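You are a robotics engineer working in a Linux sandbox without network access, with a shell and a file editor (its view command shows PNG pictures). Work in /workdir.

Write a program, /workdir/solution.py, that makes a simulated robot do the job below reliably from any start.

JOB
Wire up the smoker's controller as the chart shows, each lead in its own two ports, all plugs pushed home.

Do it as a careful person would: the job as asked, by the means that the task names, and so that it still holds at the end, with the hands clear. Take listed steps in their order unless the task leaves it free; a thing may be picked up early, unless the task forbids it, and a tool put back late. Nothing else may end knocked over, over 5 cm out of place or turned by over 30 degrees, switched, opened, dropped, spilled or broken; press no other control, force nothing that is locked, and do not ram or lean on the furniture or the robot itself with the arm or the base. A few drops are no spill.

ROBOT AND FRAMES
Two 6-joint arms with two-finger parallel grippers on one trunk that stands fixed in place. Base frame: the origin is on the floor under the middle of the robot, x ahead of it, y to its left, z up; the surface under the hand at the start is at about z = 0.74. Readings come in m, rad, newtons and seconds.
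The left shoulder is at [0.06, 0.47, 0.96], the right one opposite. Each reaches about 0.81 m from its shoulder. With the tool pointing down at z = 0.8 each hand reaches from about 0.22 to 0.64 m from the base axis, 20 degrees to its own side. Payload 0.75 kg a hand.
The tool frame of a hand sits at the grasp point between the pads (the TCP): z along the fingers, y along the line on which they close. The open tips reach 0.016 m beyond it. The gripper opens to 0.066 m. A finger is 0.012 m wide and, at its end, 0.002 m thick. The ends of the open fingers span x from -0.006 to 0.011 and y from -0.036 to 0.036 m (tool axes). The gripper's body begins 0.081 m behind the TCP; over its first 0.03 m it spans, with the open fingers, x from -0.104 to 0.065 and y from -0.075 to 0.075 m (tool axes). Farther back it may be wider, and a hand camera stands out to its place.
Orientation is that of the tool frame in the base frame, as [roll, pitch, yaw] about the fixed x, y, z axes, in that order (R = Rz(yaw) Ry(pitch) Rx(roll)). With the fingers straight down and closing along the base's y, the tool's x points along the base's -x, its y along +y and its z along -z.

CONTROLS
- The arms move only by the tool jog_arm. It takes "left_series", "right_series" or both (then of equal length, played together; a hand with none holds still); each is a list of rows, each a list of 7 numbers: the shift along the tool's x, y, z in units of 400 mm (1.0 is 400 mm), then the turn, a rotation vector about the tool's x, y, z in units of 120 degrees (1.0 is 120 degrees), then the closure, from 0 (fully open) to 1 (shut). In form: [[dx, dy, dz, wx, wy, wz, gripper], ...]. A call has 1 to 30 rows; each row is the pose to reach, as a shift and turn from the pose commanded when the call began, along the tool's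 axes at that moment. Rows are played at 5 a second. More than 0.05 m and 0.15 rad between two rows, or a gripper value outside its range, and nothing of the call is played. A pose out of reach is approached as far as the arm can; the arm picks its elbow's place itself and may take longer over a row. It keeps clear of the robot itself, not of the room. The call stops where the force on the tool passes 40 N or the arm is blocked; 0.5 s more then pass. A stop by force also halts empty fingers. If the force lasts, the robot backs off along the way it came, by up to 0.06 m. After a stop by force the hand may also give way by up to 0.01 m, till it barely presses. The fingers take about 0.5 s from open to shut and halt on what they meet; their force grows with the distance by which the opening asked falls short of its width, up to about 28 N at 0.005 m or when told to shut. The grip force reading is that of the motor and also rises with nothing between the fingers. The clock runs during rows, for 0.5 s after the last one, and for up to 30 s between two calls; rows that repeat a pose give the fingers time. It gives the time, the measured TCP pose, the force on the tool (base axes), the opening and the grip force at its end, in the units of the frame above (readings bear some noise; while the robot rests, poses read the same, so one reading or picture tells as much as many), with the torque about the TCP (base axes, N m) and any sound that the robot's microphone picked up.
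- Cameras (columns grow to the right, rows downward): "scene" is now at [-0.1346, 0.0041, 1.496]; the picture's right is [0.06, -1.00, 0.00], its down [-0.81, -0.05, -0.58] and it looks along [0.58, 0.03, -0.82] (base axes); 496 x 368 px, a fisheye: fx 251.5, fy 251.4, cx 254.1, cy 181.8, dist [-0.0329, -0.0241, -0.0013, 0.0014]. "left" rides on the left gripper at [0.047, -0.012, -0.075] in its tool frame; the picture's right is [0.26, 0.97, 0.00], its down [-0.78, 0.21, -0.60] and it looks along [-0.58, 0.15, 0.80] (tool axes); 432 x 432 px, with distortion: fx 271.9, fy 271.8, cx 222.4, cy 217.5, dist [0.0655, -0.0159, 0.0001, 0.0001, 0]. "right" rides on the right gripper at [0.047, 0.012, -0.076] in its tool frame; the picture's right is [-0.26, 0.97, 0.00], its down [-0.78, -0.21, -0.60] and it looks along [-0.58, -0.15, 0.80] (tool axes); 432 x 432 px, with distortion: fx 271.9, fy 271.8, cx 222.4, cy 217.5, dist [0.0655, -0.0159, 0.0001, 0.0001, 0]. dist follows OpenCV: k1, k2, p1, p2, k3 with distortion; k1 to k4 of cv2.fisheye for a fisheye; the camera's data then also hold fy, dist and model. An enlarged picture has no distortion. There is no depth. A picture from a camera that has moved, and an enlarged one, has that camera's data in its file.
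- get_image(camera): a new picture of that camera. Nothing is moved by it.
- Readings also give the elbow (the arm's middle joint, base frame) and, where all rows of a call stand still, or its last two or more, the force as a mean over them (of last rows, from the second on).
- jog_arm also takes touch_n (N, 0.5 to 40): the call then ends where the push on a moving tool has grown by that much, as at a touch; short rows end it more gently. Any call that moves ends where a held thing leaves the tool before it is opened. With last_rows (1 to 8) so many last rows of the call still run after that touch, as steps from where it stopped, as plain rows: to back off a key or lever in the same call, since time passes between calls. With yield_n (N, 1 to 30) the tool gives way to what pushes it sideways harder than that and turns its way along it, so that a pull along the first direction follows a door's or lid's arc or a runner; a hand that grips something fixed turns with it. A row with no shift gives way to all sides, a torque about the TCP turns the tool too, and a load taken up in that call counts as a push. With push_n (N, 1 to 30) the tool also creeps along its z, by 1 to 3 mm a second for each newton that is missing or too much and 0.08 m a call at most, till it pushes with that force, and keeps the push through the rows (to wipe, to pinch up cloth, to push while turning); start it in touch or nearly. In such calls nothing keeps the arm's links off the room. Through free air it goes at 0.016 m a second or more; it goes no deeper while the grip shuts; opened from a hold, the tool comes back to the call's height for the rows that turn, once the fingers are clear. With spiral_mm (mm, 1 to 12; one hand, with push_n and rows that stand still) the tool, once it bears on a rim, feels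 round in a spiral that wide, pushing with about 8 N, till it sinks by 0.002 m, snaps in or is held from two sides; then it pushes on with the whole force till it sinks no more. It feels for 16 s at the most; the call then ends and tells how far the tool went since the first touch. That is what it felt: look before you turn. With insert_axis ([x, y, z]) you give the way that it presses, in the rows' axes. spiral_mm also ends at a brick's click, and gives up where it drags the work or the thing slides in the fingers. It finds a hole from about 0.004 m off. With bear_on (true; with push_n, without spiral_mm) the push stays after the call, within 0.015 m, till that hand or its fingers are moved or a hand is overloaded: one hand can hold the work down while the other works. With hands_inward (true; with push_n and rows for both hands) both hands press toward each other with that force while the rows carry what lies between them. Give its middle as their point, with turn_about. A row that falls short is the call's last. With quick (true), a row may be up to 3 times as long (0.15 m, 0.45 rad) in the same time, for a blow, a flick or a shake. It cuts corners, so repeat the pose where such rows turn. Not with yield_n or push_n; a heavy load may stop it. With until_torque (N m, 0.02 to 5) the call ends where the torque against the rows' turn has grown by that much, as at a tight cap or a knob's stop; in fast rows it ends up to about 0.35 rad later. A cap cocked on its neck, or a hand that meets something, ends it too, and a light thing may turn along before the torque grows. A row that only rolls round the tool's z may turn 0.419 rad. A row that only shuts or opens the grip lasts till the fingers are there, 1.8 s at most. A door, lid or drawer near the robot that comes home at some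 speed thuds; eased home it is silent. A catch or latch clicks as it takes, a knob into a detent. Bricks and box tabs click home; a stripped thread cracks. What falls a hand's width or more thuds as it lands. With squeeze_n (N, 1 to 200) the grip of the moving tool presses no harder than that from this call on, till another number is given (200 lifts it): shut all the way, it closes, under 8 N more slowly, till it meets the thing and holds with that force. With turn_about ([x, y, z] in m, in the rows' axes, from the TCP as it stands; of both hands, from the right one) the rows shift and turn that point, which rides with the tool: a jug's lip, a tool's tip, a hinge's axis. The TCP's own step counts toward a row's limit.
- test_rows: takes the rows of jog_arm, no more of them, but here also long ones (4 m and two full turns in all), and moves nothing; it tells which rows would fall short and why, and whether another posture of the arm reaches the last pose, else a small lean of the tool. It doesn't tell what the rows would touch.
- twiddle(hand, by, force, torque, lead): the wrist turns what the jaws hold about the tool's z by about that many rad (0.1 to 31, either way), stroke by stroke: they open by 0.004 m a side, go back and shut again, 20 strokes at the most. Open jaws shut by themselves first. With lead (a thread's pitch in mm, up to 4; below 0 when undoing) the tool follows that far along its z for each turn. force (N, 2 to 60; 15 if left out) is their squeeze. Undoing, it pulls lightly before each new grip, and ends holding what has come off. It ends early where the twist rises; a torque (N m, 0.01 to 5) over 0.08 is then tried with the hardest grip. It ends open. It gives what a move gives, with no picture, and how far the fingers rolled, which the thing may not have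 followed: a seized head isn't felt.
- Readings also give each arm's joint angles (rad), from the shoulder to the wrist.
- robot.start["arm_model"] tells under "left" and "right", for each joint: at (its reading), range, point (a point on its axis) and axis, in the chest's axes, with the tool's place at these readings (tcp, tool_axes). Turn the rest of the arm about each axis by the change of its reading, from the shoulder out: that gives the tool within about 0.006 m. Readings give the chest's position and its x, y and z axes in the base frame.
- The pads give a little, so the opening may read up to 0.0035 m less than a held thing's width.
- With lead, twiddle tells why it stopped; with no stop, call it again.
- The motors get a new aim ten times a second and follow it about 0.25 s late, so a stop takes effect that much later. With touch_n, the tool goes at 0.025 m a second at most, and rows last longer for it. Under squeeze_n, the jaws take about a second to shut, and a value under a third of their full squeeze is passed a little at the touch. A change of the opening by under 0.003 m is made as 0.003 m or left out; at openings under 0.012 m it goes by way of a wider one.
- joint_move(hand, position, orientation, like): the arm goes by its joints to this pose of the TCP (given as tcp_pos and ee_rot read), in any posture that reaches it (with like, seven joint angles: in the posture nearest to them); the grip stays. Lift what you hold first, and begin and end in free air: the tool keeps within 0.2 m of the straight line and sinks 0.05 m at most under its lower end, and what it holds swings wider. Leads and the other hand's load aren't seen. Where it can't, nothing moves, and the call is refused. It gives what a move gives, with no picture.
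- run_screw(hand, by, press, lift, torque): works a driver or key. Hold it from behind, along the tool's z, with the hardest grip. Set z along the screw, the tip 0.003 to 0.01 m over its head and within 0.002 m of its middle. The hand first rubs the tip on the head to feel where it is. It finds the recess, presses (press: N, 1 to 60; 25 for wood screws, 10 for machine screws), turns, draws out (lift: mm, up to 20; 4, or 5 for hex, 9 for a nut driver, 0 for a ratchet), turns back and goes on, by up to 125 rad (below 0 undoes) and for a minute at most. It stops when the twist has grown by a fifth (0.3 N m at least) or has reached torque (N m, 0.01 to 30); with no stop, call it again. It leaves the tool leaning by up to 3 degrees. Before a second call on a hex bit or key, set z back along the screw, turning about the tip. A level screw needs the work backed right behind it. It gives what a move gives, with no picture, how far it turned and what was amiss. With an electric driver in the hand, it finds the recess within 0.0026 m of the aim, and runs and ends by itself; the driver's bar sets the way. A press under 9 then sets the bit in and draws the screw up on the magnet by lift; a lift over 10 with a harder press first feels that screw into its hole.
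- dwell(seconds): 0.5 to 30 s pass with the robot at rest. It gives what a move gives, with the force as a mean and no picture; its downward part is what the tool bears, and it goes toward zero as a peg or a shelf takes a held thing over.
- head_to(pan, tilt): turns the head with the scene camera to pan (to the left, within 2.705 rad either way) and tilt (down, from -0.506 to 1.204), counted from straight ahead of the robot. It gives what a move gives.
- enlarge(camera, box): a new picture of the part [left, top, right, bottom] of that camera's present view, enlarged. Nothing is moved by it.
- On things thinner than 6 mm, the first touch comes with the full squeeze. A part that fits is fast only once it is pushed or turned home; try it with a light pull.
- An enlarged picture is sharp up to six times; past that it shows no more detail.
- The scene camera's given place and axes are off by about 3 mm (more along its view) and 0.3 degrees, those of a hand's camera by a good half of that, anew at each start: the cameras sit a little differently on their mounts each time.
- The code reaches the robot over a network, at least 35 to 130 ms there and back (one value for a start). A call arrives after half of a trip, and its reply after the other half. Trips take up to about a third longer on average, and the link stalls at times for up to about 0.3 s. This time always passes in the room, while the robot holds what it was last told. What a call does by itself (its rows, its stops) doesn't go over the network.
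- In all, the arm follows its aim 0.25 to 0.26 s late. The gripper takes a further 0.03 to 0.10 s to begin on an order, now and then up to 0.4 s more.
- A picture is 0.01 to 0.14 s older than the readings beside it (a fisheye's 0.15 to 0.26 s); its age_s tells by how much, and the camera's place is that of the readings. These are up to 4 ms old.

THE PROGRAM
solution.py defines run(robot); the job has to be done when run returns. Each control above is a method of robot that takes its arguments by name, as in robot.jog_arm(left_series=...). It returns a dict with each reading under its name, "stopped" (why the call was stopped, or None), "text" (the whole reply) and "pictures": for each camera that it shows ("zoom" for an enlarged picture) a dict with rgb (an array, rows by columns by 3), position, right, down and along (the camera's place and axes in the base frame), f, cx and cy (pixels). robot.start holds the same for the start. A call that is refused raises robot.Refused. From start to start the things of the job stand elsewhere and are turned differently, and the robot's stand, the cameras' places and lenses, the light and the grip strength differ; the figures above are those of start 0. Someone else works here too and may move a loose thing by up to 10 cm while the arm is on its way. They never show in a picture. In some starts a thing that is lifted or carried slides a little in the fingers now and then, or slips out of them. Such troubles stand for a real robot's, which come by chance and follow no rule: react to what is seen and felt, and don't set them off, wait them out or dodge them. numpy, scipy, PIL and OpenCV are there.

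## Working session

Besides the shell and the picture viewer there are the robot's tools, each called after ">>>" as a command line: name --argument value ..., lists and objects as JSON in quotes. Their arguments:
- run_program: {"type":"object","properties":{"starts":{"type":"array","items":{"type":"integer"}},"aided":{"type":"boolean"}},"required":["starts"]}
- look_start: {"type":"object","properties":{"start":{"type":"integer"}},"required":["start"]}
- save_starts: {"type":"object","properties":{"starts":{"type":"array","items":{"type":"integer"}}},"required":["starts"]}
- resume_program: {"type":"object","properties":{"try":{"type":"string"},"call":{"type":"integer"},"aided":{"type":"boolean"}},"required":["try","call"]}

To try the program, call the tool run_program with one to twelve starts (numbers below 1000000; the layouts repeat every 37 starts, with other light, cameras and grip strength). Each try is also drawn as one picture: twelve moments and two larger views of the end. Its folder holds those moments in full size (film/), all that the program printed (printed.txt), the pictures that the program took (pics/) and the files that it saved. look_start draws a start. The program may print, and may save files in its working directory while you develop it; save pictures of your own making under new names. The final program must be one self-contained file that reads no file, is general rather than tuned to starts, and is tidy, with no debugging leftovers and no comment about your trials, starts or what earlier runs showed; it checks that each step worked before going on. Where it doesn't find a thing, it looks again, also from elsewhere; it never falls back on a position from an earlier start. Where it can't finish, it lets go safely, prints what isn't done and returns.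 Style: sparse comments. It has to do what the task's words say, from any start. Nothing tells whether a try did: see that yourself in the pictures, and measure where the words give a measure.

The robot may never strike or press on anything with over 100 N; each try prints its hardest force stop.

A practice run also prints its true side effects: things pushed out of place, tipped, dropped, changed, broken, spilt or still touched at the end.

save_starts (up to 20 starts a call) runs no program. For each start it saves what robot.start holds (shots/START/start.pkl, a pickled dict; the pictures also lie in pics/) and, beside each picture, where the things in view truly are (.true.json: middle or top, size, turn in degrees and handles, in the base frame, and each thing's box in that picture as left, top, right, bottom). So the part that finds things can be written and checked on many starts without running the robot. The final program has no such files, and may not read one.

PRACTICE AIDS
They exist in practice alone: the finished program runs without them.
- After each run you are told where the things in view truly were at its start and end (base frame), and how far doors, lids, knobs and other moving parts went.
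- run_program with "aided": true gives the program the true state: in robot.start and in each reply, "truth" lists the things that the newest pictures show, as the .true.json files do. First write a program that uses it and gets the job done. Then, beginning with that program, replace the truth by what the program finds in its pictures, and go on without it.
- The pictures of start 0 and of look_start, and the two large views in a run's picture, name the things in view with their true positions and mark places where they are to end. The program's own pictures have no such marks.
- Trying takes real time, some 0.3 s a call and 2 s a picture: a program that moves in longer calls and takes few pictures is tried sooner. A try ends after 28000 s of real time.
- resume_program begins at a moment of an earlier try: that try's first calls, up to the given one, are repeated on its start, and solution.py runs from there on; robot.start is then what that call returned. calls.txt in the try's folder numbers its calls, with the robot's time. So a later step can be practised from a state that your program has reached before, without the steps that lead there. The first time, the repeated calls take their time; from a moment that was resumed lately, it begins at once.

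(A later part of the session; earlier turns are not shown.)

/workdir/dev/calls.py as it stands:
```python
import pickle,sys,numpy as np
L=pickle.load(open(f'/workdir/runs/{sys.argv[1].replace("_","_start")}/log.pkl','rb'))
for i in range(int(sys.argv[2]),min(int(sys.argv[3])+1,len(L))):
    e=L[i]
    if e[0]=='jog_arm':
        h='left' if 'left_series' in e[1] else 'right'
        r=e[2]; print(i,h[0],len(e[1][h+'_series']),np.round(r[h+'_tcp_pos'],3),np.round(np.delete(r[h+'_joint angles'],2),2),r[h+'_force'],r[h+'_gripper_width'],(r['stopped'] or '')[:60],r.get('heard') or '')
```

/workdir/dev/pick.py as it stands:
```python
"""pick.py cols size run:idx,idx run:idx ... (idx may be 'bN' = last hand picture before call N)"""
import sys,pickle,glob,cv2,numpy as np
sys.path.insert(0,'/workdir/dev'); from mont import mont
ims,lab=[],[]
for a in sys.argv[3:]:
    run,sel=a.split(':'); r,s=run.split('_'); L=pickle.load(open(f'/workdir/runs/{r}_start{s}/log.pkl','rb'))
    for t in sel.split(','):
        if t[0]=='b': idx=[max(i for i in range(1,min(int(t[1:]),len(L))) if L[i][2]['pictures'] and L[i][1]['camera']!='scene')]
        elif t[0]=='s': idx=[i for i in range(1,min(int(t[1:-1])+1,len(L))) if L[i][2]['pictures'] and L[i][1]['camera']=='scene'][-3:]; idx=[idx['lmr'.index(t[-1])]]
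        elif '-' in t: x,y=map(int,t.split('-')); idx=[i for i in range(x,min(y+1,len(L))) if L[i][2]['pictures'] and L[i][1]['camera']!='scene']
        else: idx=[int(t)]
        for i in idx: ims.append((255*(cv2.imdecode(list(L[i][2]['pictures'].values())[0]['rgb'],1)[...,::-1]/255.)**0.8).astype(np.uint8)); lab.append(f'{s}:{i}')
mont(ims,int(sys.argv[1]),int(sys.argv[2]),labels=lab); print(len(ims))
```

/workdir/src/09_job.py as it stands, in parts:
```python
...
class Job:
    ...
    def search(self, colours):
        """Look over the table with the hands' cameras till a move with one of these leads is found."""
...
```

View /workdir/pics/m.png

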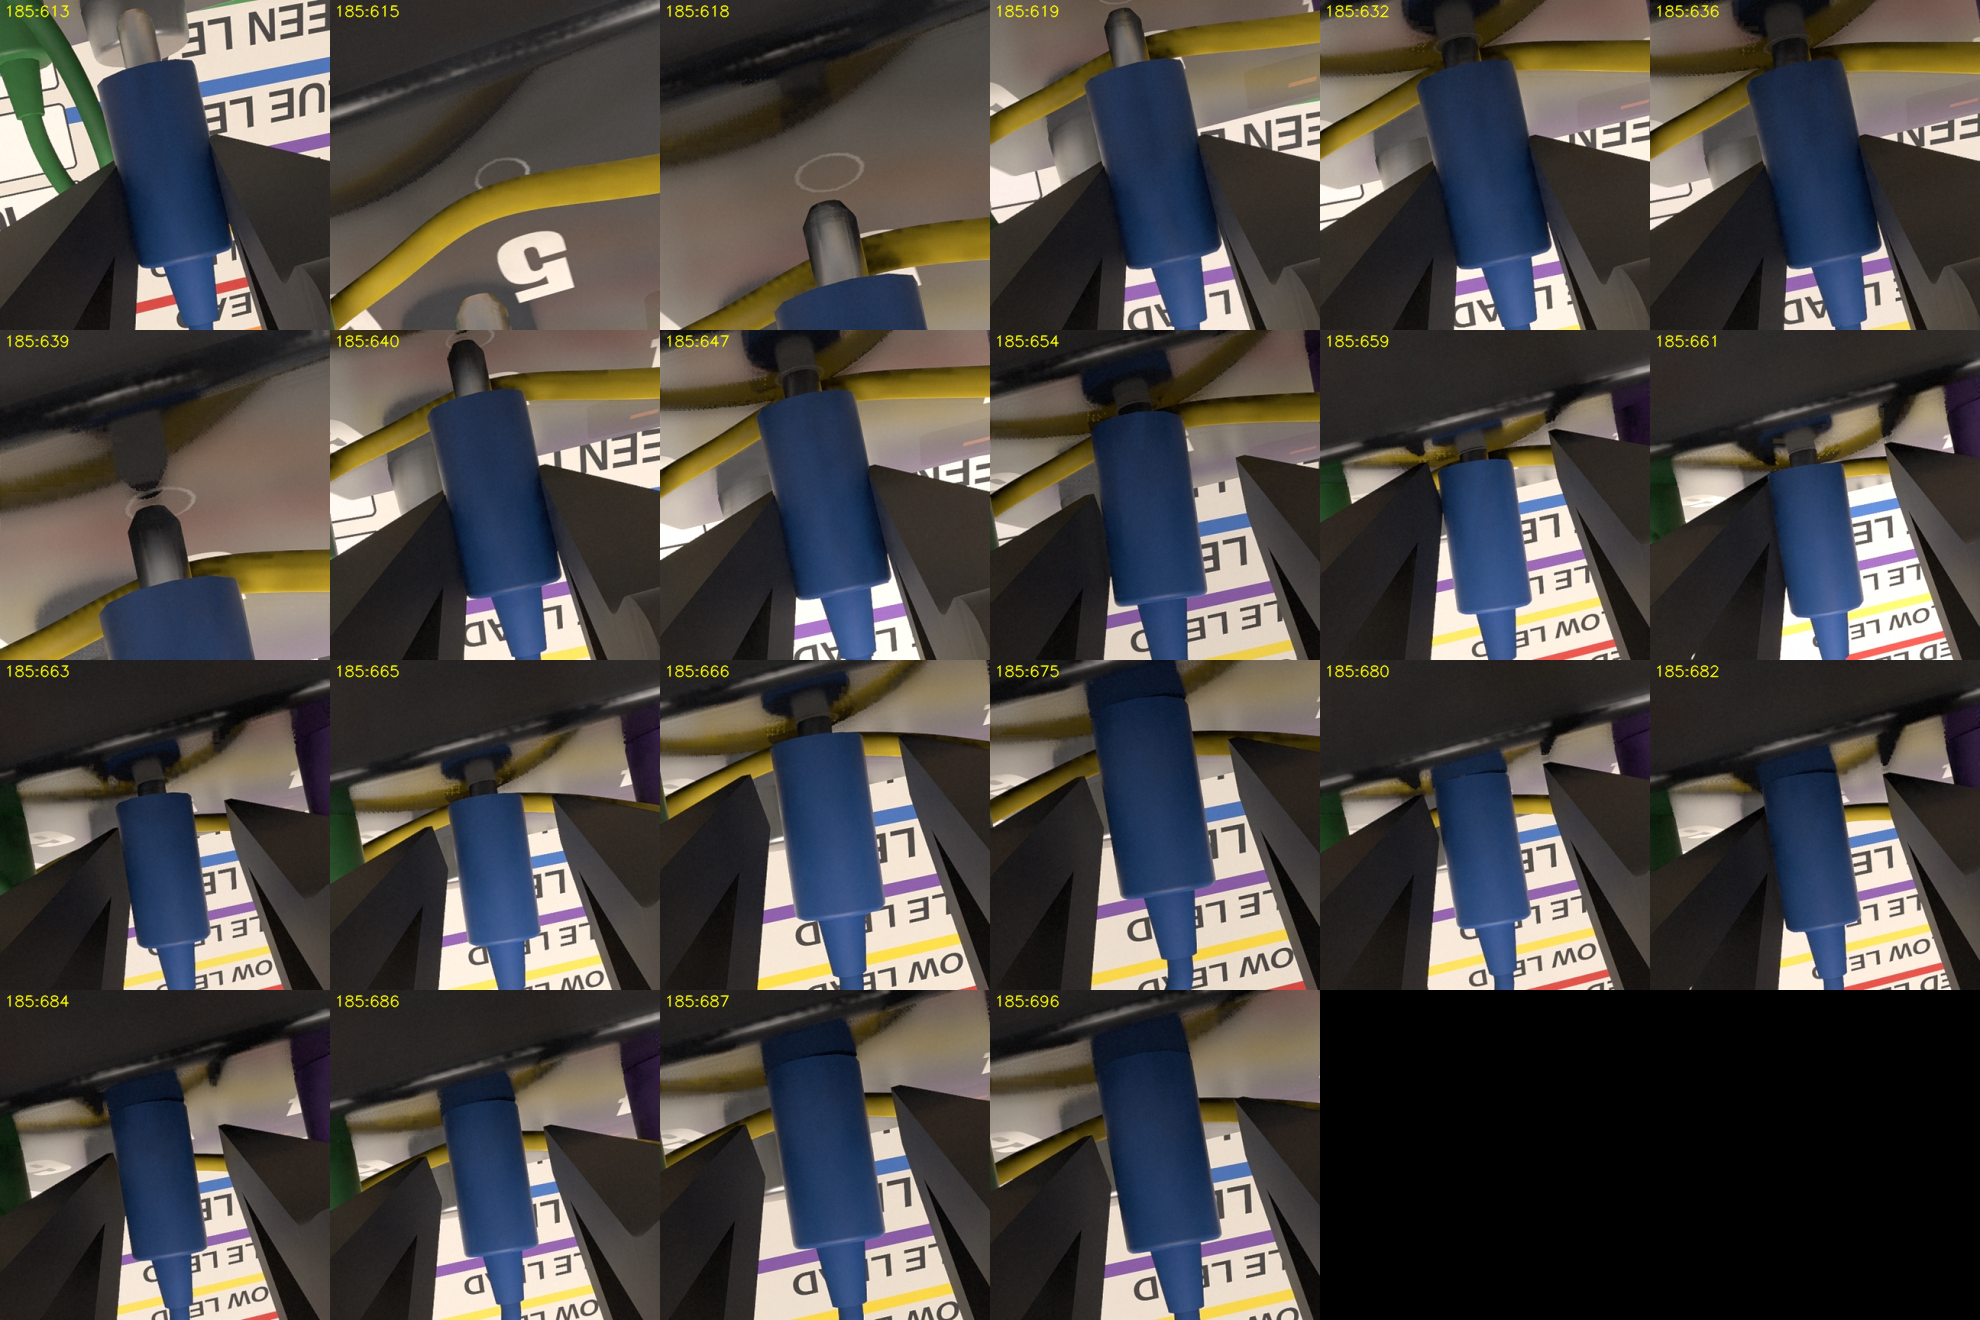

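```bash
cd /workdir; python3 dev/pick.py 4 450 046_185:720-770,s771m; for f in runs/03[7]_*/printed.txt runs/04[26]_*/printed.txt; do grep -h "push.*snap" $f | awk '{print $2}'; done | sort -n | uniq -c
```

```text
12
    169 11
     40 12
    208 15
     20 16
      9 20
      6 24
```

View /workdir/pics/m.png

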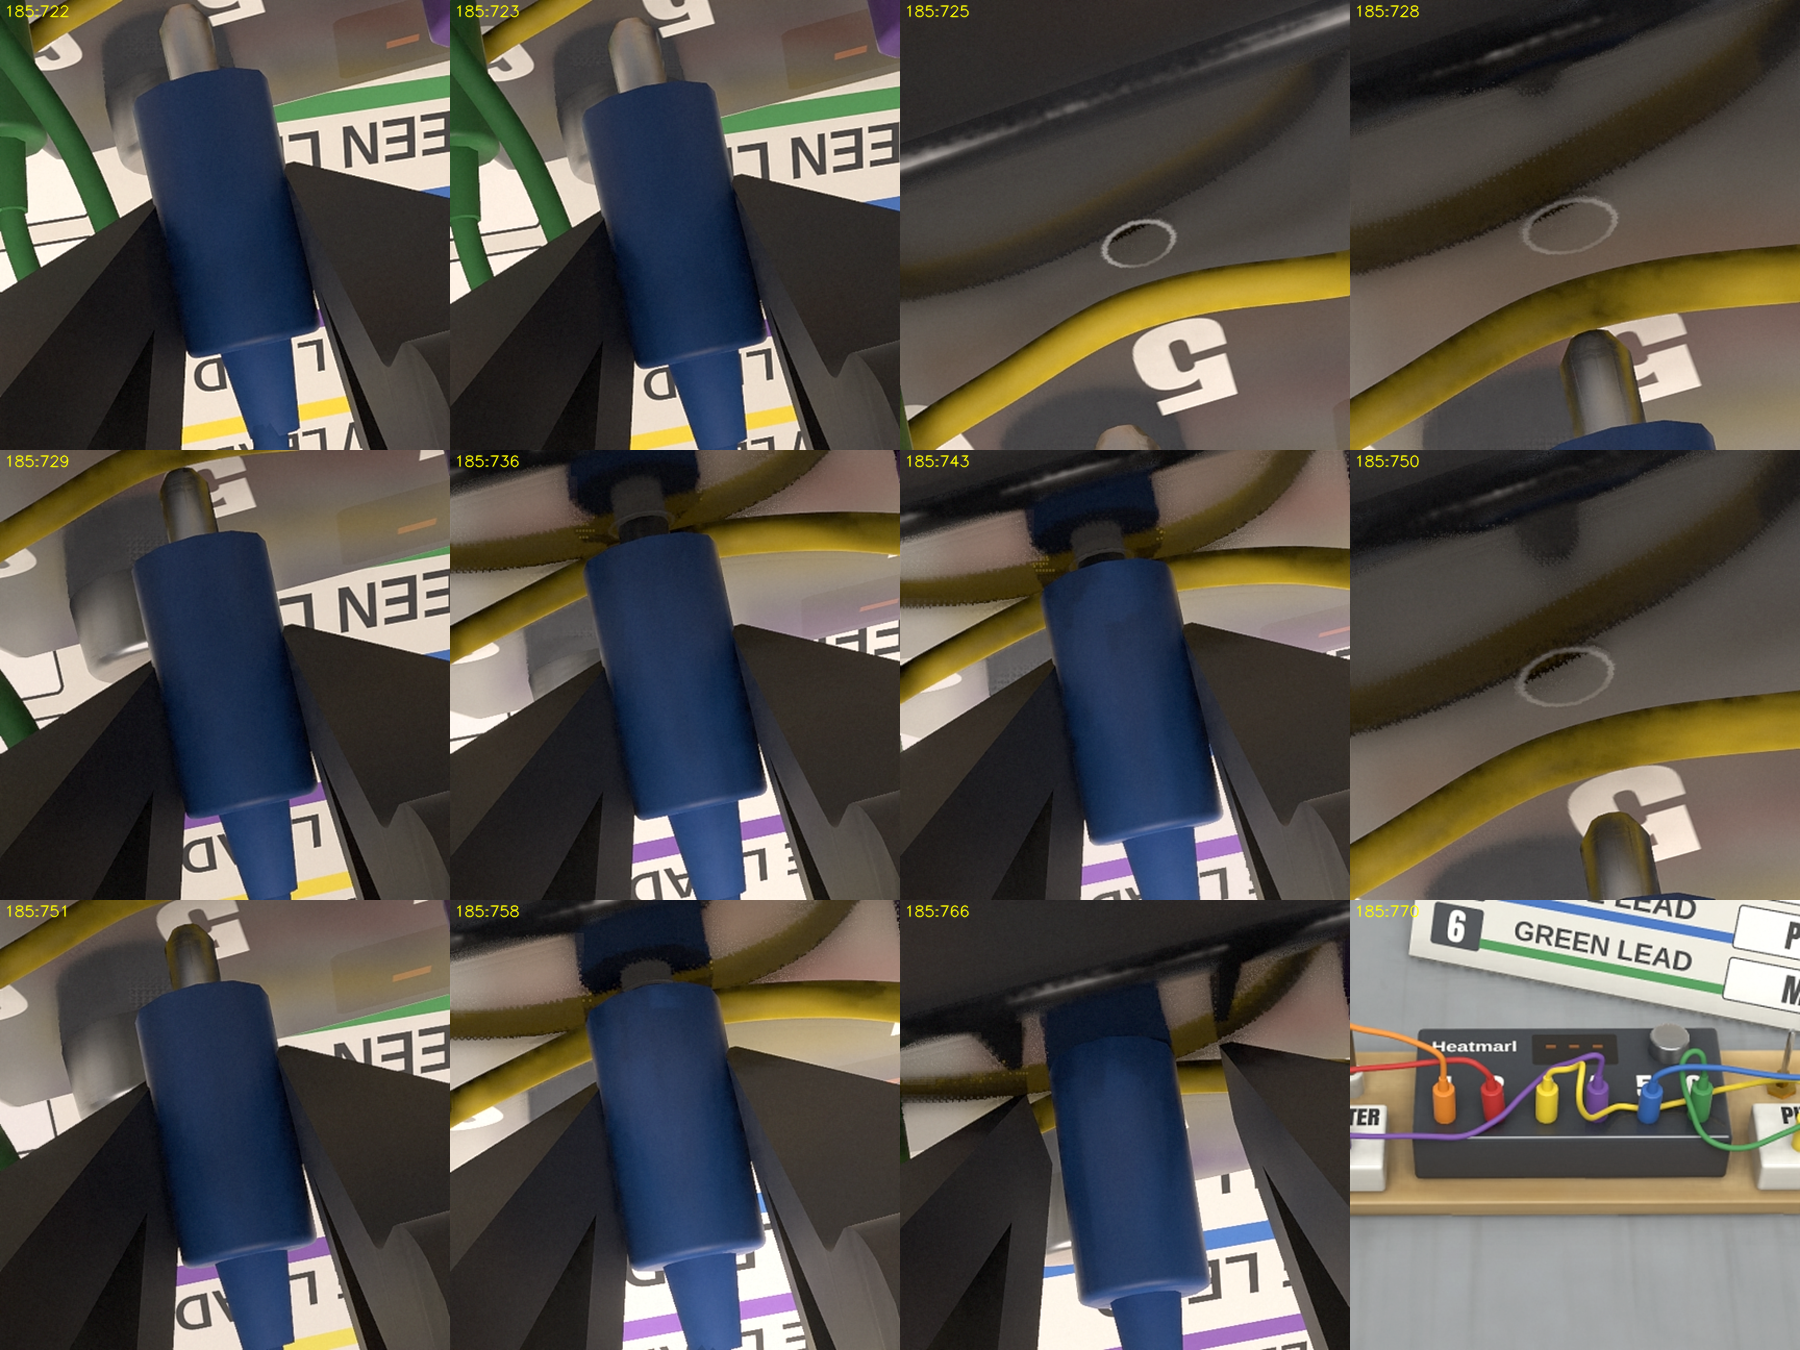

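```bash
cd /workdir; python3 - <<'E'
import glob,re
for d in sorted(glob.glob('runs/03[247]_*')+glob.glob('runs/04[26]_*')):
    T=[l.rstrip() for l in open(d+'/printed.txt') if l.strip()]
    for i,l in enumerate(T):
        if l.startswith('MOVE'): mv=l.split(); port=re.search(r'port (\w+)',l)[1]
        if l.startswith('  push 12'):
            seq=[]; j=i
            while T[j].startswith('  push'): 
                v=[float(x) for x in T[j].split('[')[1].split(']')[0].split()]; seq.append(f"{T[j].split()[1]}:{v[0]:.1f},{v[2]:.1f}"+('S' if 'snap' in T[j] else '')); j+=1
            if len(seq)>=3 or not seq[-1].endswith('S'):
                nxt=[x for x in T[j:j+2] if x.startswith(' stands')]
                print(d[5:].replace('start',''),mv[1],mv[3][:3],port,*seq,'|',nxt[0][8:] if nxt else 'again')
E
sed -n '/MOVE 434/,/MOVE 507/p' runs/046_start150/printed.txt | cut -c1-170
```

```text
032_90 453 ora 6 12:-0.4,1.2 16:-0.5,0.9 20:-0.6,0.3S | 0.7188 [-1.6 -0.2 2.1]
032_93 528 ora 6 12:0.2,2.5 16:0.3,2.2 20:-0.1,1.7 24:-2.5,-5.8 | again
032_95 63 gre 4 12:-0.7,3.3 16:-0.7,3.0 20:-0.7,1.5 24:-0.9,1.2 | 0.7438 [ 0.6 -0.1 2.3]
032_96 425 yel 8 12:0.5,4.8 16:0.3,4.0 20:-1.0,-1.6S | 0.6813 [-1.1234 0.2639 -0.7946]
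032_97 514 ora 6 12:-0.1,1.7 16:0.2,1.0 20:0.1,0.9 24:-0.0,0.5 | 0.6937 [-1.2 -0.  2.9]
034_111 278 blu 10 12:0.4,1.4 16:0.2,1.0 20:-0.8,-1.1S | 0.6937 [-2.7 -0.4 1.6]
034_111 381 blu 5 12:0.7,4.4 16:0.6,3.5 20:-1.5,-1.7S | 0.7937 [ 0.6648 -0.5259 -0.7067]
034_111 571 gre 11 12:-1.0,4.4 16:-1.0,3.9 20:-1.2,3.3 24:-2.2,-0.4 | again
034_111 571 gre 11 12:-0.9,5.9 16:-1.2,5.4 20:-2.2,1.6 24:-4.2,-5.5 | 0.7812 [1.6 0.5 5.3]
034_112 379 ora 6 12:-0.2,4.0 16:-0.1,1.6 20:-0.2,1.4 24:-1.6,0.7 | again
034_113 113 gre 11 12:1.2,5.2 16:1.3,4.6 20:1.6,4.4 24:-0.2,-1.4S | 0.8688 [ 0.6057 -0.1845 -0.6023]
034_113 523 ora 6 12:-0.3,2.5 16:-0.2,2.3 20:-0.3,2.2 24:-2.7,-4.1S | 0.7312 [-2.6 -0.6 2.2]
034_119 63 gre 4 12:1.1,4.3 16:1.2,3.1 20:0.4,-1.4S | 0.8812 [ 1.1908 -0.5213 -0.7619]
037_124 66 gre 4 12:-1.1,2.9 16:-1.2,0.2 20:-1.9,-1.2S | 0.8313 [ 0.0041 0.0493 -0.315 ]
037_130 530 ora 6 12:-0.7,1.3 16:-1.2,0.8 20:-1.5,0.3 24:-2.6,-0.8 | 0.75 [-1.1 -0.5 2. ]
042_153 66 gre 4 12:-1.0,4.6 16:-1.2,3.6 20:-1.2,3.1 24:-1.4,2.7 | again
042_153 357 pur 2 12:0.4,3.1 16:0.2,2.1 20:0.3,2.0 24:0.2,1.1S | 0.7 [-1.3 -0.7 2.8]
042_153 476 ora 6 12:-0.4,2.0 16:-0.6,1.5 20:-1.1,-0.3S | 0.625 [ 0.3 -0.2 3.5]
042_153 562 ora 6 12:0.0,0.6 16:0.0,0.3 20:0.0,-0.5 24:-1.0,-2.3 | again
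042_153 562 ora 6 12:-0.0,1.8 16:-0.0,1.5 20:0.1,1.3 24:0.0,-2.9S | 0.6188 [ 1.8 -0.1 2. ]
042_153 620 ora 6 12:-0.5,2.6 16:-0.5,2.2 20:-0.4,1.9 24:-1.0,1.4 | again
042_153 620 ora 6 12:-0.1,1.8 16:-0.2,1.6 20:-0.1,1.6 24:-0.1,1.3 | 0.7 [0.7 0.1 2.1]
042_153 698 ora 6 12:0.0,2.1 16:0.2,1.9 20:-0.8,-2.1 24:-1.1,-3.2 | again
042_153 698 ora 6 12:0.1,2.7 16:0.1,2.3 20:0.1,2.1 24:0.0,2.0 | 0.7188 [1.1 0.1 2.6]
042_153 774 ora 6 12:-0.4,2.3 16:-0.2,1.9 20:-0.2,1.7 24:-0.4,1.2 | again
042_153 774 ora 6 12:0.2,1.9 16:0.3,1.7 20:0.4,1.5 24:0.4,1.1 | 0.7 [1.3 0.2 2.5]
042_153 859 ora 6 12:-0.2,2.3 16:-0.3,1.9 20:-0.2,1.9 24:-0.2,1.9 | again
042_153 859 ora 6 12:-0.1,2.1 16:-0.1,2.0 20:-0.1,1.8 24:-0.1,1.3 | 0.6875 [1.2 0.1 2.4]
042_157 457 ora 6 12:0.2,1.5 16:0.2,0.8 20:0.4,-0.2S | 0.8063 [-1.7 0.  2.5]
042_157 576 ora 6 12:1.2,1.1 16:1.3,0.6 20:1.5,0.4 24:1.4,0.1 | 0.6813 [ 1.5 -0.  2.6]
042_157 625 ora 6 12:0.1,1.9 16:0.2,0.9 20:0.1,0.2 24:0.2,0.1 | again
042_157 625 ora 6 12:0.2,2.0 16:0.4,1.3 20:0.1,0.5 24:-1.2,-1.7S | 0.7312 [-0.8 -0.1 2. ]
042_166 531 ora 6 12:-0.0,2.3 16:-0.1,2.0 20:0.2,1.9 24:-1.6,-2.3S | 0.6562 [-1.9955 -0.645  1.9063]
042_168 233 gre 4 12:-0.0,2.1 16:-0.8,-0.3 20:-1.3,-2.8S | 0.8562 [ 0.1017 -0.0207 -0.7499]
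042_168 421 ora 6 12:-0.9,1.3 16:-1.0,1.0 20:-1.0,0.5 24:-2.7,-1.7 | 0.725 [-2.3 -0.1 2. ]
042_168 549 ora 6 12:0.0,2.9 16:0.0,1.5 20:0.2,1.2S | 0.7063 [1. 0.2 2.1]
042_168 592 ora 6 12:-0.6,1.7 16:-0.5,1.2 20:-0.9,0.6 24:-2.4,-1.4 | 0.8313 [-2.  0.1 2.1]
042_168 646 ora 6 12:-0.2,1.5 16:-0.2,1.5 20:-0.3,1.1 24:-3.0,-5.5S | 0.6813 [-2.9 -0.3 1. ]
042_169 323 pur 2 12:0.8,3.2 16:0.1,0.8 20:-0.4,0.2 24:-0.5,-0.3 | again
042_205 365 blu 5 12:-0.7,1.8 16:-1.3,-0.8 20:-1.9,-1.2 24:-3.2,-2.9 | 0.825 [ 0.61  -0.0088 1.5499]
046_160 104 gre 11 12:1.0,3.9 16:0.9,2.6 20:-0.6,-2.5S | 0.7125 [ 0.7632 -0.3778 -0.2304]
046_160 499 ora 6 12:-0.1,1.2 16:-0.2,0.8 20:-0.4,0.2 24:-1.1,-1.2 | again
046_185 513 gre 4 12:-0.5,4.2 16:-1.0,1.6 20:-1.8,-0.7S | 0.8625 [ 0.1722 -0.1034 -0.6183]
046_185 598 blu 10 12:-0.1,6.3 | again
046_185 598 blu 10 12:-0.7,5.8 16:-0.9,4.3 20:-1.9,1.1S | 0.7312 [-3.3 -0.5 4.8]
046_185 704 blu 10 12:0.3,2.0 16:0.3,2.0 20:-0.0,1.1 24:-1.2,-0.8 | again
046_185 704 blu 10 12:0.4,1.7 16:0.2,1.2 20:0.3,1.2 24:-1.9,-5.3S | 0.575 [-2.6 0.2 -0.1]
046_201 633 ora 6 12:0.5,0.9 16:0.5,0.7 20:0.2,-1.4S | 0.6 [-1.5 0.1 2.2]
MOVE 434 left orange [0.3477 0.214 ] port 1 [ 40.  0. 40. -20.] 1 
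 sight 2 0.8812 [0.3463 0.2115 0.748 ] [-0.3275 0.9443 -0.0321]
 sight 3 0.8875 [0.3463 0.2113 0.7485] [-0.3281 0.9445 -0.0188]
 sight 3 0.8875 [0.3467 0.2108 0.7489] [-0.3275 0.9446 -0.0199]
 down [40. 0. 0.] 0.034 [ 0.1455 -0.8145 0.3856] [-10.5 11.  7.4]
 in hand 1 0.7562 [ 4.1 0.9 12.4] [-0.4 39.9] 0.0137
 lay None 30 20 0.17 26 11
 in hand 1 0.7 [ 4.2 0.8 12.5] [ 0.1 40.4] 0.0137
 ring 0.9677 [-1.1364 -0.0418 -0.8882]
 ring 0.9386 [-0.8199 0.1642 -0.6658]
 in hand 1 0.625 [ 4.1 0.8 12.6] [ 0.3 41.8] 0.0137
 dab [0. 0.] [ 2.2 -0.1 -0.6]
 dab [-0.5 0. ] [ 1.0883 0.7238 -1.3091]
  push 7 [1.2 0.6 5.1] [ 4.9 -4.5 11. ] 
  push 11 [1.3 0.5 3.5] [-2.5 2.9 20.3] 
  push 15 [1.3 0.5 2.1] [-1.9 0.2 25.7] 
 in hand 7 0.5375 [ 4.1 0.8 12.2] [ 0.5 39.7] 0.0137
  push 12 [0.0104 0.0275 1.868 ] [ 1.3 -4.1 21.5] 
  push 16 [-0.0601 -0.1829 0.1225] [-2.1 1.6 28.2] snap
 stands 0.6438 [-2.6 -2.2 1.6]
  comb 0 0.0012 [-9.3 -7.3 0.6] [-25.3  7.2 13.8] 
  comb 0.014 0.0012 [-5.2 -7.  0.6] [-11.9  5.  5.9] 
  comb 0.014 0.014 [-1.4927 0.6298 -0.0821] [ 9.2 -8.9 -8.1] 
  comb 0 0.014 [-0.2259 0.7698 0.3501] [10.3 -8.3 -8.9] 
 stands 0.6188 [-2.3 -1.9 2. ]
  push 11 [0.7887 0.4442 0.6724] [ 4.6 -6.2 19.3] 
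  push 15 [ 0.8106 0.2508 -0.3566] [ 2. -2.7 22.7] 
  push 19 [ 0.8733 0.2173 -0.862 ] [ 0.1 1.3 27.2] 
 stands 0.6438 [-2.5 -1.7 1.5]
  comb 0 0.0008 [-9.5 -8.3 1.1] [-23.6  5.7 12.4] 
Trying again: the left arm stopped in row 8 (left hand): the force on the tool passed its limit at 41 N (the readings are from after the stop); the commanded pose is now 
MARK 501 t 679
inspect 1:0.54/-1.2 0:0.75/-0.2 7:0.84/-0.3 8:0.86/-0.6 10:0.74/-0.5 11:0.79/-0.1 3:0.81/-0.6 5:0.69/0.7 4:0.51/-0.4
survey ora0:0.419/0.419/66/0.95 pur2:0.421/0.184/-84/0.92,0.405/0.516/96/0.89
MOVE 507 left orange [0.4943 0.2439] port 1 [ 32.  0. 40. -20.] 1 UNPLUG
```

```bash
cd /workdir; python3 dev/pick.py 5 380 046_150:448-500,s504l; python3 dev/calls.py 046_150 470 500 | cut -c1-200
```

```text
14
470 l 4 [0.496 0.251 0.806] [ 0.77  0.66  1.74 -1.16  0.93  2.2 ] [-7.4, 4.8, 2.8] 0.0137  
471 l 3 [0.497 0.25  0.807] [ 0.77  0.66  1.74 -1.16  0.93  2.2 ] [-6.7, 5.7, 1.3] 0.0238  
473 l 1 [0.483 0.24  0.806] [ 0.81  0.65  1.76 -1.15  0.94  2.21] [10.3, -7.4, -8.2] 0.0238  
474 l 2 [0.479 0.243 0.798] [ 0.81  0.67  1.78 -1.17  0.94  2.25] [2.9, -3.7, 3.5] 0.0238  
475 l 3 [0.48  0.242 0.798] [ 0.81  0.67  1.78 -1.17  0.94  2.25] [-15.5, 9.5, 12.7] 0.023  
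476 l 4 [0.483 0.242 0.797] [ 0.81  0.67  1.76 -1.17  0.93  2.23] [-25.3, 7.2, 13.8] 0.0241  
478 l 8 [0.5   0.249 0.797] [ 0.77  0.68  1.74 -1.19  0.9   2.2 ] [-11.9, 5.0, 5.9] 0.0238  
480 l 6 [0.503 0.257 0.809] [ 0.75  0.65  1.75 -1.18  0.9   2.18] [9.2, -8.9, -8.1] 0.0238  
482 l 4 [0.492 0.25  0.81 ] [ 0.78  0.64  1.77 -1.16  0.92  2.19] [10.3, -8.3, -8.9] 0.0238  
485 l 1 [0.492 0.251 0.806] [ 0.78  0.65  1.77 -1.18  0.92  2.21] [-6.7, 5.9, 5.0] 0.0238  
486 l 1 [0.494 0.25  0.805] [ 0.77  0.66  1.75 -1.17  0.92  2.2 ] [-9.5, 8.3, 4.0] 0.0238  
487 l 4 [0.494 0.25  0.805] [ 0.77  0.66  1.75 -1.17  0.92  2.2 ] [-3.9, 0.9, 5.0] 0.0137  
488 l 5 [0.494 0.25  0.805] [ 0.78  0.66  1.76 -1.17  0.92  2.21] [4.6, -6.2, 19.3] 0.0137  
489 l 3 [0.494 0.25  0.804] [ 0.77  0.66  1.76 -1.17  0.92  2.21] [2.0, -2.7, 22.7] 0.0137  
490 l 3 [0.494 0.25  0.803] [ 0.77  0.66  1.76 -1.17  0.92  2.2 ] [0.1, 1.3, 27.2] 0.0137  
491 l 4 [0.494 0.25  0.803] [ 0.77  0.66  1.76 -1.17  0.92  2.2 ] [0.0, -4.3, -0.3] 0.0137  
492 l 3 [0.495 0.25  0.804] [ 0.77  0.66  1.76 -1.17  0.92  2.2 ] [-2.6, 2.2, -1.1] 0.0238  
494 l 1 [0.483 0.241 0.806] [ 0.81  0.65  1.77 -1.16  0.93  2.22] [10.4, -8.3, -8.7] 0.0238  
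495 l 2 [0.478 0.244 0.797] [ 0.81  0.66  1.78 -1.17  0.93  2.25] [3.6, -2.9, 3.5] 0.0238  
496 l 2 [0.481 0.242 0.797] [ 0.81  0.67  1.77 -1.17  0.93  2.25] [-13.9, 8.6, 10.7] 0.023  
497 l 4 [0.483 0.242 0.797] [ 0.8   0.67  1.77 -1.17  0.92  2.23] [-23.6, 5.7, 12.4] 0.0241  
499 l 8 [0.483 0.241 0.798] [ 0.8   0.67  1.76 -1.15  0.92  2.22] [0.2, -0.5, 0.6] 0.0241 stopped in row 8 (left hand): the force on the tool passed i 
500 l 8 [0.41  0.2   0.866] [ 1.    0.48  1.82 -0.98  1.1   2.15] [-0.4, 2.2, -7.0] 0.0238  
```

View /workdir/pics/m.png

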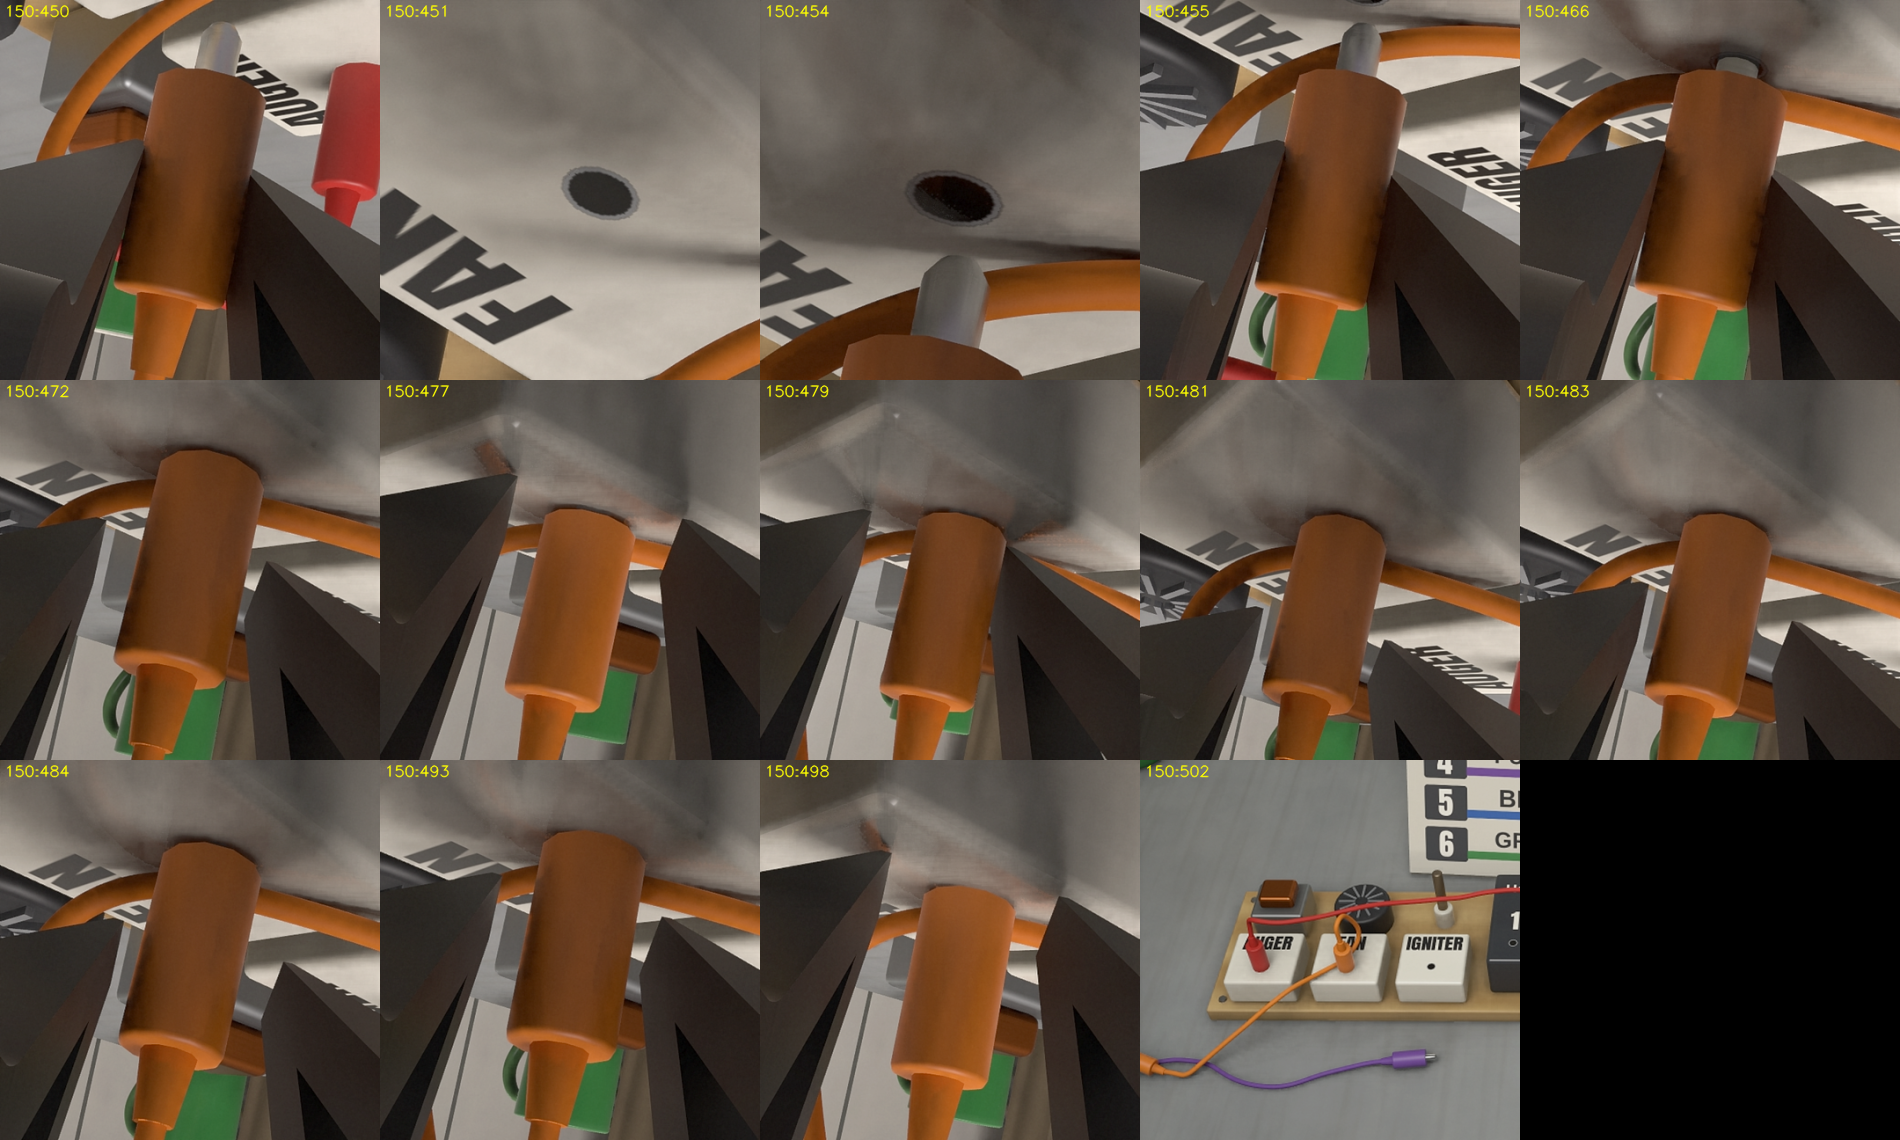

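```bash
cd /workdir; sed -n '/MOVE 633/,/^MOVE 7/p' runs/046_start201/printed.txt | cut -c1-170 | head -50; grep -B3 -A3 "MOVE 633" runs/046_start201/printed.txt | cut -c1-170 | head -5;  grep -B3 -A9 PRESS runs/046_start201/printed.txt runs/046_start160/printed.txt | cut -d- -f2- | cut -c1-170; python3 dev/pick.py 6 320 046_201:633-695
```

```text
MOVE 633 left orange [ 0.4611 -0.0084] port 6 [40. 0. 0. 0.] 1 UNPLUG
 stands 0.6625 [-1.3 0.5 3.7]
 stands 0.6438 [-0.9 0.3 3.4]
 stands 0.6062 [-0.4 -0.  3.2]
 pull 8 [-0.2106 -0.1805 1.5387] [ -1.4  2.1 -15.3] 0.0133 
 pull 11 [ 5.1 -6.6 30.3] [-0.1 -3.3 -7. ] 0.0133 pop
 in hand 1 0.6312 [ 4.5 0.3 11.9] [-0.2 37.6] 0.0133
 in hand 1 0.6125 [ 4.4 0.3 12.3] [-0.3 36.7] 0.0133
 ring 0.9459 [-0.3842 0.3452 0.6455]
 ring 0.9374 [ 0.4826 0.2984 -0.558 ]
 in hand 1 0.6625 [ 4.3 0.4 12.3] [ 0. 38.9] 0.0133
 dab [0. 0.] [ 1.6 -1.2 -2.2]
  push 7 [ 1.4 -0.1 5. ] [ 1.6 0.9 12.6] 
  push 11 [ 1.3 -0.4 2.7] [-1.9 4. 18.1] 
  push 15 [ 1.3526 -0.6087 1.5854] [-8.2 14.1 26.3] 
 in hand 7 0.525 [ 4.  0.5 12.3] [ 0.4 36.9] 0.0133
  push 12 [ 0.5386 -0.139  0.9271] [-5.5 7.4 22.1] 
  push 16 [ 0.524 -0.2187 0.7163] [-8.6 14.3 27.3] 
  push 20 [ 0.1828 -0.5173 -1.4031] [-2.9 6.1 29.8] snap
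 stands 0.6 [-1.5 0.1 2.2]
  comb 0 0.0022 [-0.4304 1.5693 1.0684] [-8.8 16.3 5.5] 
  comb 0.014 0.0022 [-2.7 -0.9 0.6] [-13.2 20.2  5.4] 
  comb 0.014 0.014 [-1.  0.8 -3.2] [ 9.4 -16.4 -9.3] 
  comb 0 0.014 [-1.667  0.1569 -1.9464] [ 10.7 -17.9 -8.8] 
 stands 0.5687 [-1.3 -0.2 2.6]
  push 11 [ 0.6461 -1.2763 0.0863] [ 0.3 2. 17.1] 
  push 15 [ 0.6506 -1.3009 -0.2218] [-5.2 12.8 22.7] 
  push 19 [ 0.777 -1.3331 -1.1925] [-6.5 13.8 28.1] 
 stands 0.5563 [-3.5 -0.1 1.3]
 seated True [-3.5 -0.1 1.3] [ 0.0177 -0.0296 -0.9994]
MARK 691 t 1010
inspect 1:0.81/0.0 0:0.78/0.2 2:0.83/1.4 6:0.50/-1.0 8:0.81/-0.3 10:0.76/-0.4 11:0.73/-0.3 3:0.67/-0.2 5:0.81/-0.0 4:0.59/-0.3
survey red1:0.413/0.011/168/0.83 pur0:0.308/0.007/162/0.92
options red:2.5 pur:-6.2
MOVE 697 right purple [0.3085 0.007 ] port 9 [ 24. -30.  0.  0.] 1 
 sight 2 0.8187 [0.3074 0.0075 0.7437] [-0.94  0.3403 -0.0259]
 sight 2 0.8875 [0.3081 0.0083 0.7479] [-0.9415 0.3352 -0.0335]
 sight 3 0.8875 [0.3078 0.0076 0.7478] [-0.9417 0.3355 -0.0258]
 down [ 24. -30.  0.] 0.0421 [0.6659 0.4382 0.2582] [8.4 7.4 6.1]
 in hand 7 0.6438 [6.3 0.2 9.8] [ 1. 23.1] 0.0137
 bring 0.13 0.5 22
 in hand 1 0.7063 [ 5.8 0.1 10.6] [ 0.5 25.2] 0.0137
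 ring 0.9652 [-0.5268 0.4252 0.4026]
 ring 0.9281 [1.156 0.3665 0.3745]
 in hand 1 0.65 [ 6.  0.1 10.4] [ 0.6 24. ] 0.0137
 dab [0. 0.] [ 0.9 1.3 -2. ]
  push 7 [1. 1.8 7.3] [-1.2 2.5 15.5] 
  push 11 [ 0.5852 0.0133 -1.0666] [-1. -5.3 16.3] snap
 stands 0.7375 [0.5606 0.1344 0.0708]
 seated True [0.5606 0.1344 0.0708] [-0.0144 -0.0123 -0.9998]
The red plug has come out of its port.
inspect 1:0.82/0.1 0:0.77/0.2 2:0.80/1.2 6:0.82/1.7 7:0.00/0.0 8:0.81/-0.3 10:0.77/-0.5 11:0.72/-0.2 3:0.67/-0.1 5:0.81/0.0 4:0.57/-0.3
survey red1:0.409/0.007/168/0.83 pur1:0.307/0.010/156/0.93
MOVE 633 left orange [ 0.4611 -0.0084] port 6 [40. 0. 0. 0.] 1 UNPLUG
 stands 0.6625 [-1.3 0.5 3.7]
 seated True [-0.2755 -0.141 -0.0201] [-0.0006 -0.0337 -0.9994]
MARK 825 t 1206
inspect 1:0.81/-0.0 0:0.76/0.1 2:0.78/0.7 6:0.64/0.1 7:0.86/-0.3 8:0.81/-0.3 9:0.76/0.9 10:0.74/-0.5 11:0.65/-0.2 3:0.66/-0.1 5:0.81/0.0 4:0.57/-0.4
runs/046_start201/printed.txt:PRESS 828 9
 stands 0.7125 [-0.0489 0.7629 1.2796]
 stands 0.7188 [0.1668 0.3173 1.1307]
 stands 0.7063 [0.2551 0.4668 1.0278]
  push 11 [-0.1506 -0.0635 1.4774] [-1.1 0. 21. ] 
  push 15 [-0.1202 -0.0738 1.3022] [-1.1 1.2 25.2] 
  push 19 [-0.5162 0.1043 0.5109] [ 1.3 4.8 29.3] 
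 stands 0.7 [-0.7319 0.4226 -0.0448]
MARK 845 t 1238
inspect 1:0.81/-0.0 0:0.76/0.1 2:0.79/0.8 6:0.66/0.2 7:0.86/-0.2 8:0.81/-0.3 9:0.86/-0.1 10:0.76/-0.5 11:0.62/-0.1 3:0.66/-0.2 5:0.81/0.0 4:0.59/-0.3
-
 seated True [-0.372  0.1256 0.0332] [-0.0011 -0.0096 -1.  ]
MARK 589 t 839
inspect 1:0.82/0.6 0:0.71/1.3 2:0.62/0.9 6:0.60/-0.8 7:0.74/1.0 8:0.86/-0.1 9:0.84/-0.4 10:0.82/-0.9 11:0.80/-0.2 3:0.84/-0.4 5:0.76/-0.1 4:0.76/0.1
runs/046_start160/printed.txt:PRESS 592 7
 stands 0.8375 [-0.  0.  2.2]
 stands 0.85 [-0.1 -0.  2.3]
 stands 0.8438 [0.7 0.3 2.2]
  push 11 [ 0.2544 -0.1723 1.8963] [-4.1 6.8 20. ] 
  push 15 [ 0.2198 -0.0899 1.7936] [-5.  8.8 24.4] 
  push 19 [ 0.3256 -0.1228 1.7949] [-4.8 7.7 30.3] 
 stands 0.7937 [0.5055 0.031 0.8561]
MARK 610 t 872
inspect 1:0.82/0.5 0:0.70/1.3 2:0.64/0.9 6:0.57/-0.2 7:0.76/1.0 8:0.86/-0.1 9:0.84/-0.3 10:0.83/-0.8 11:0.80/-0.3 3:0.84/-0.4 5:0.76/-0.1 4:0.77/0.1
runs/046_start160/printed.txt:PRESS 613 7
 stands 0.8125 [-0.0711 -0.181  1.9878]
 stands 0.8313 [ 0. -0.2 2.2]
 stands 0.85 [ 0.2 -0.1 2. ]
  push 11 [0.0974 0.1742 1.9086] [-1.9 -2.3 22.9] 
  push 15 [0.1041 0.2331 1.8057] [-2.7 -2.6 27.3] 
  push 19 [0.1966 0.2172 1.8049] [-5.8 5.2 31.6] 
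 stands 0.8063 [ 0.5305 -0.0218 0.9125]
MARK 631 t 904
inspect 1:0.84/0.5 0:0.66/1.3 2:0.64/0.9 6:0.54/-0.2 7:0.76/0.9 8:0.86/-0.1 9:0.85/-0.3 10:0.81/-1.0 11:0.80/-0.2 3:0.84/-0.4 5:0.76/-0.1 4:0.77/0.0
16
```

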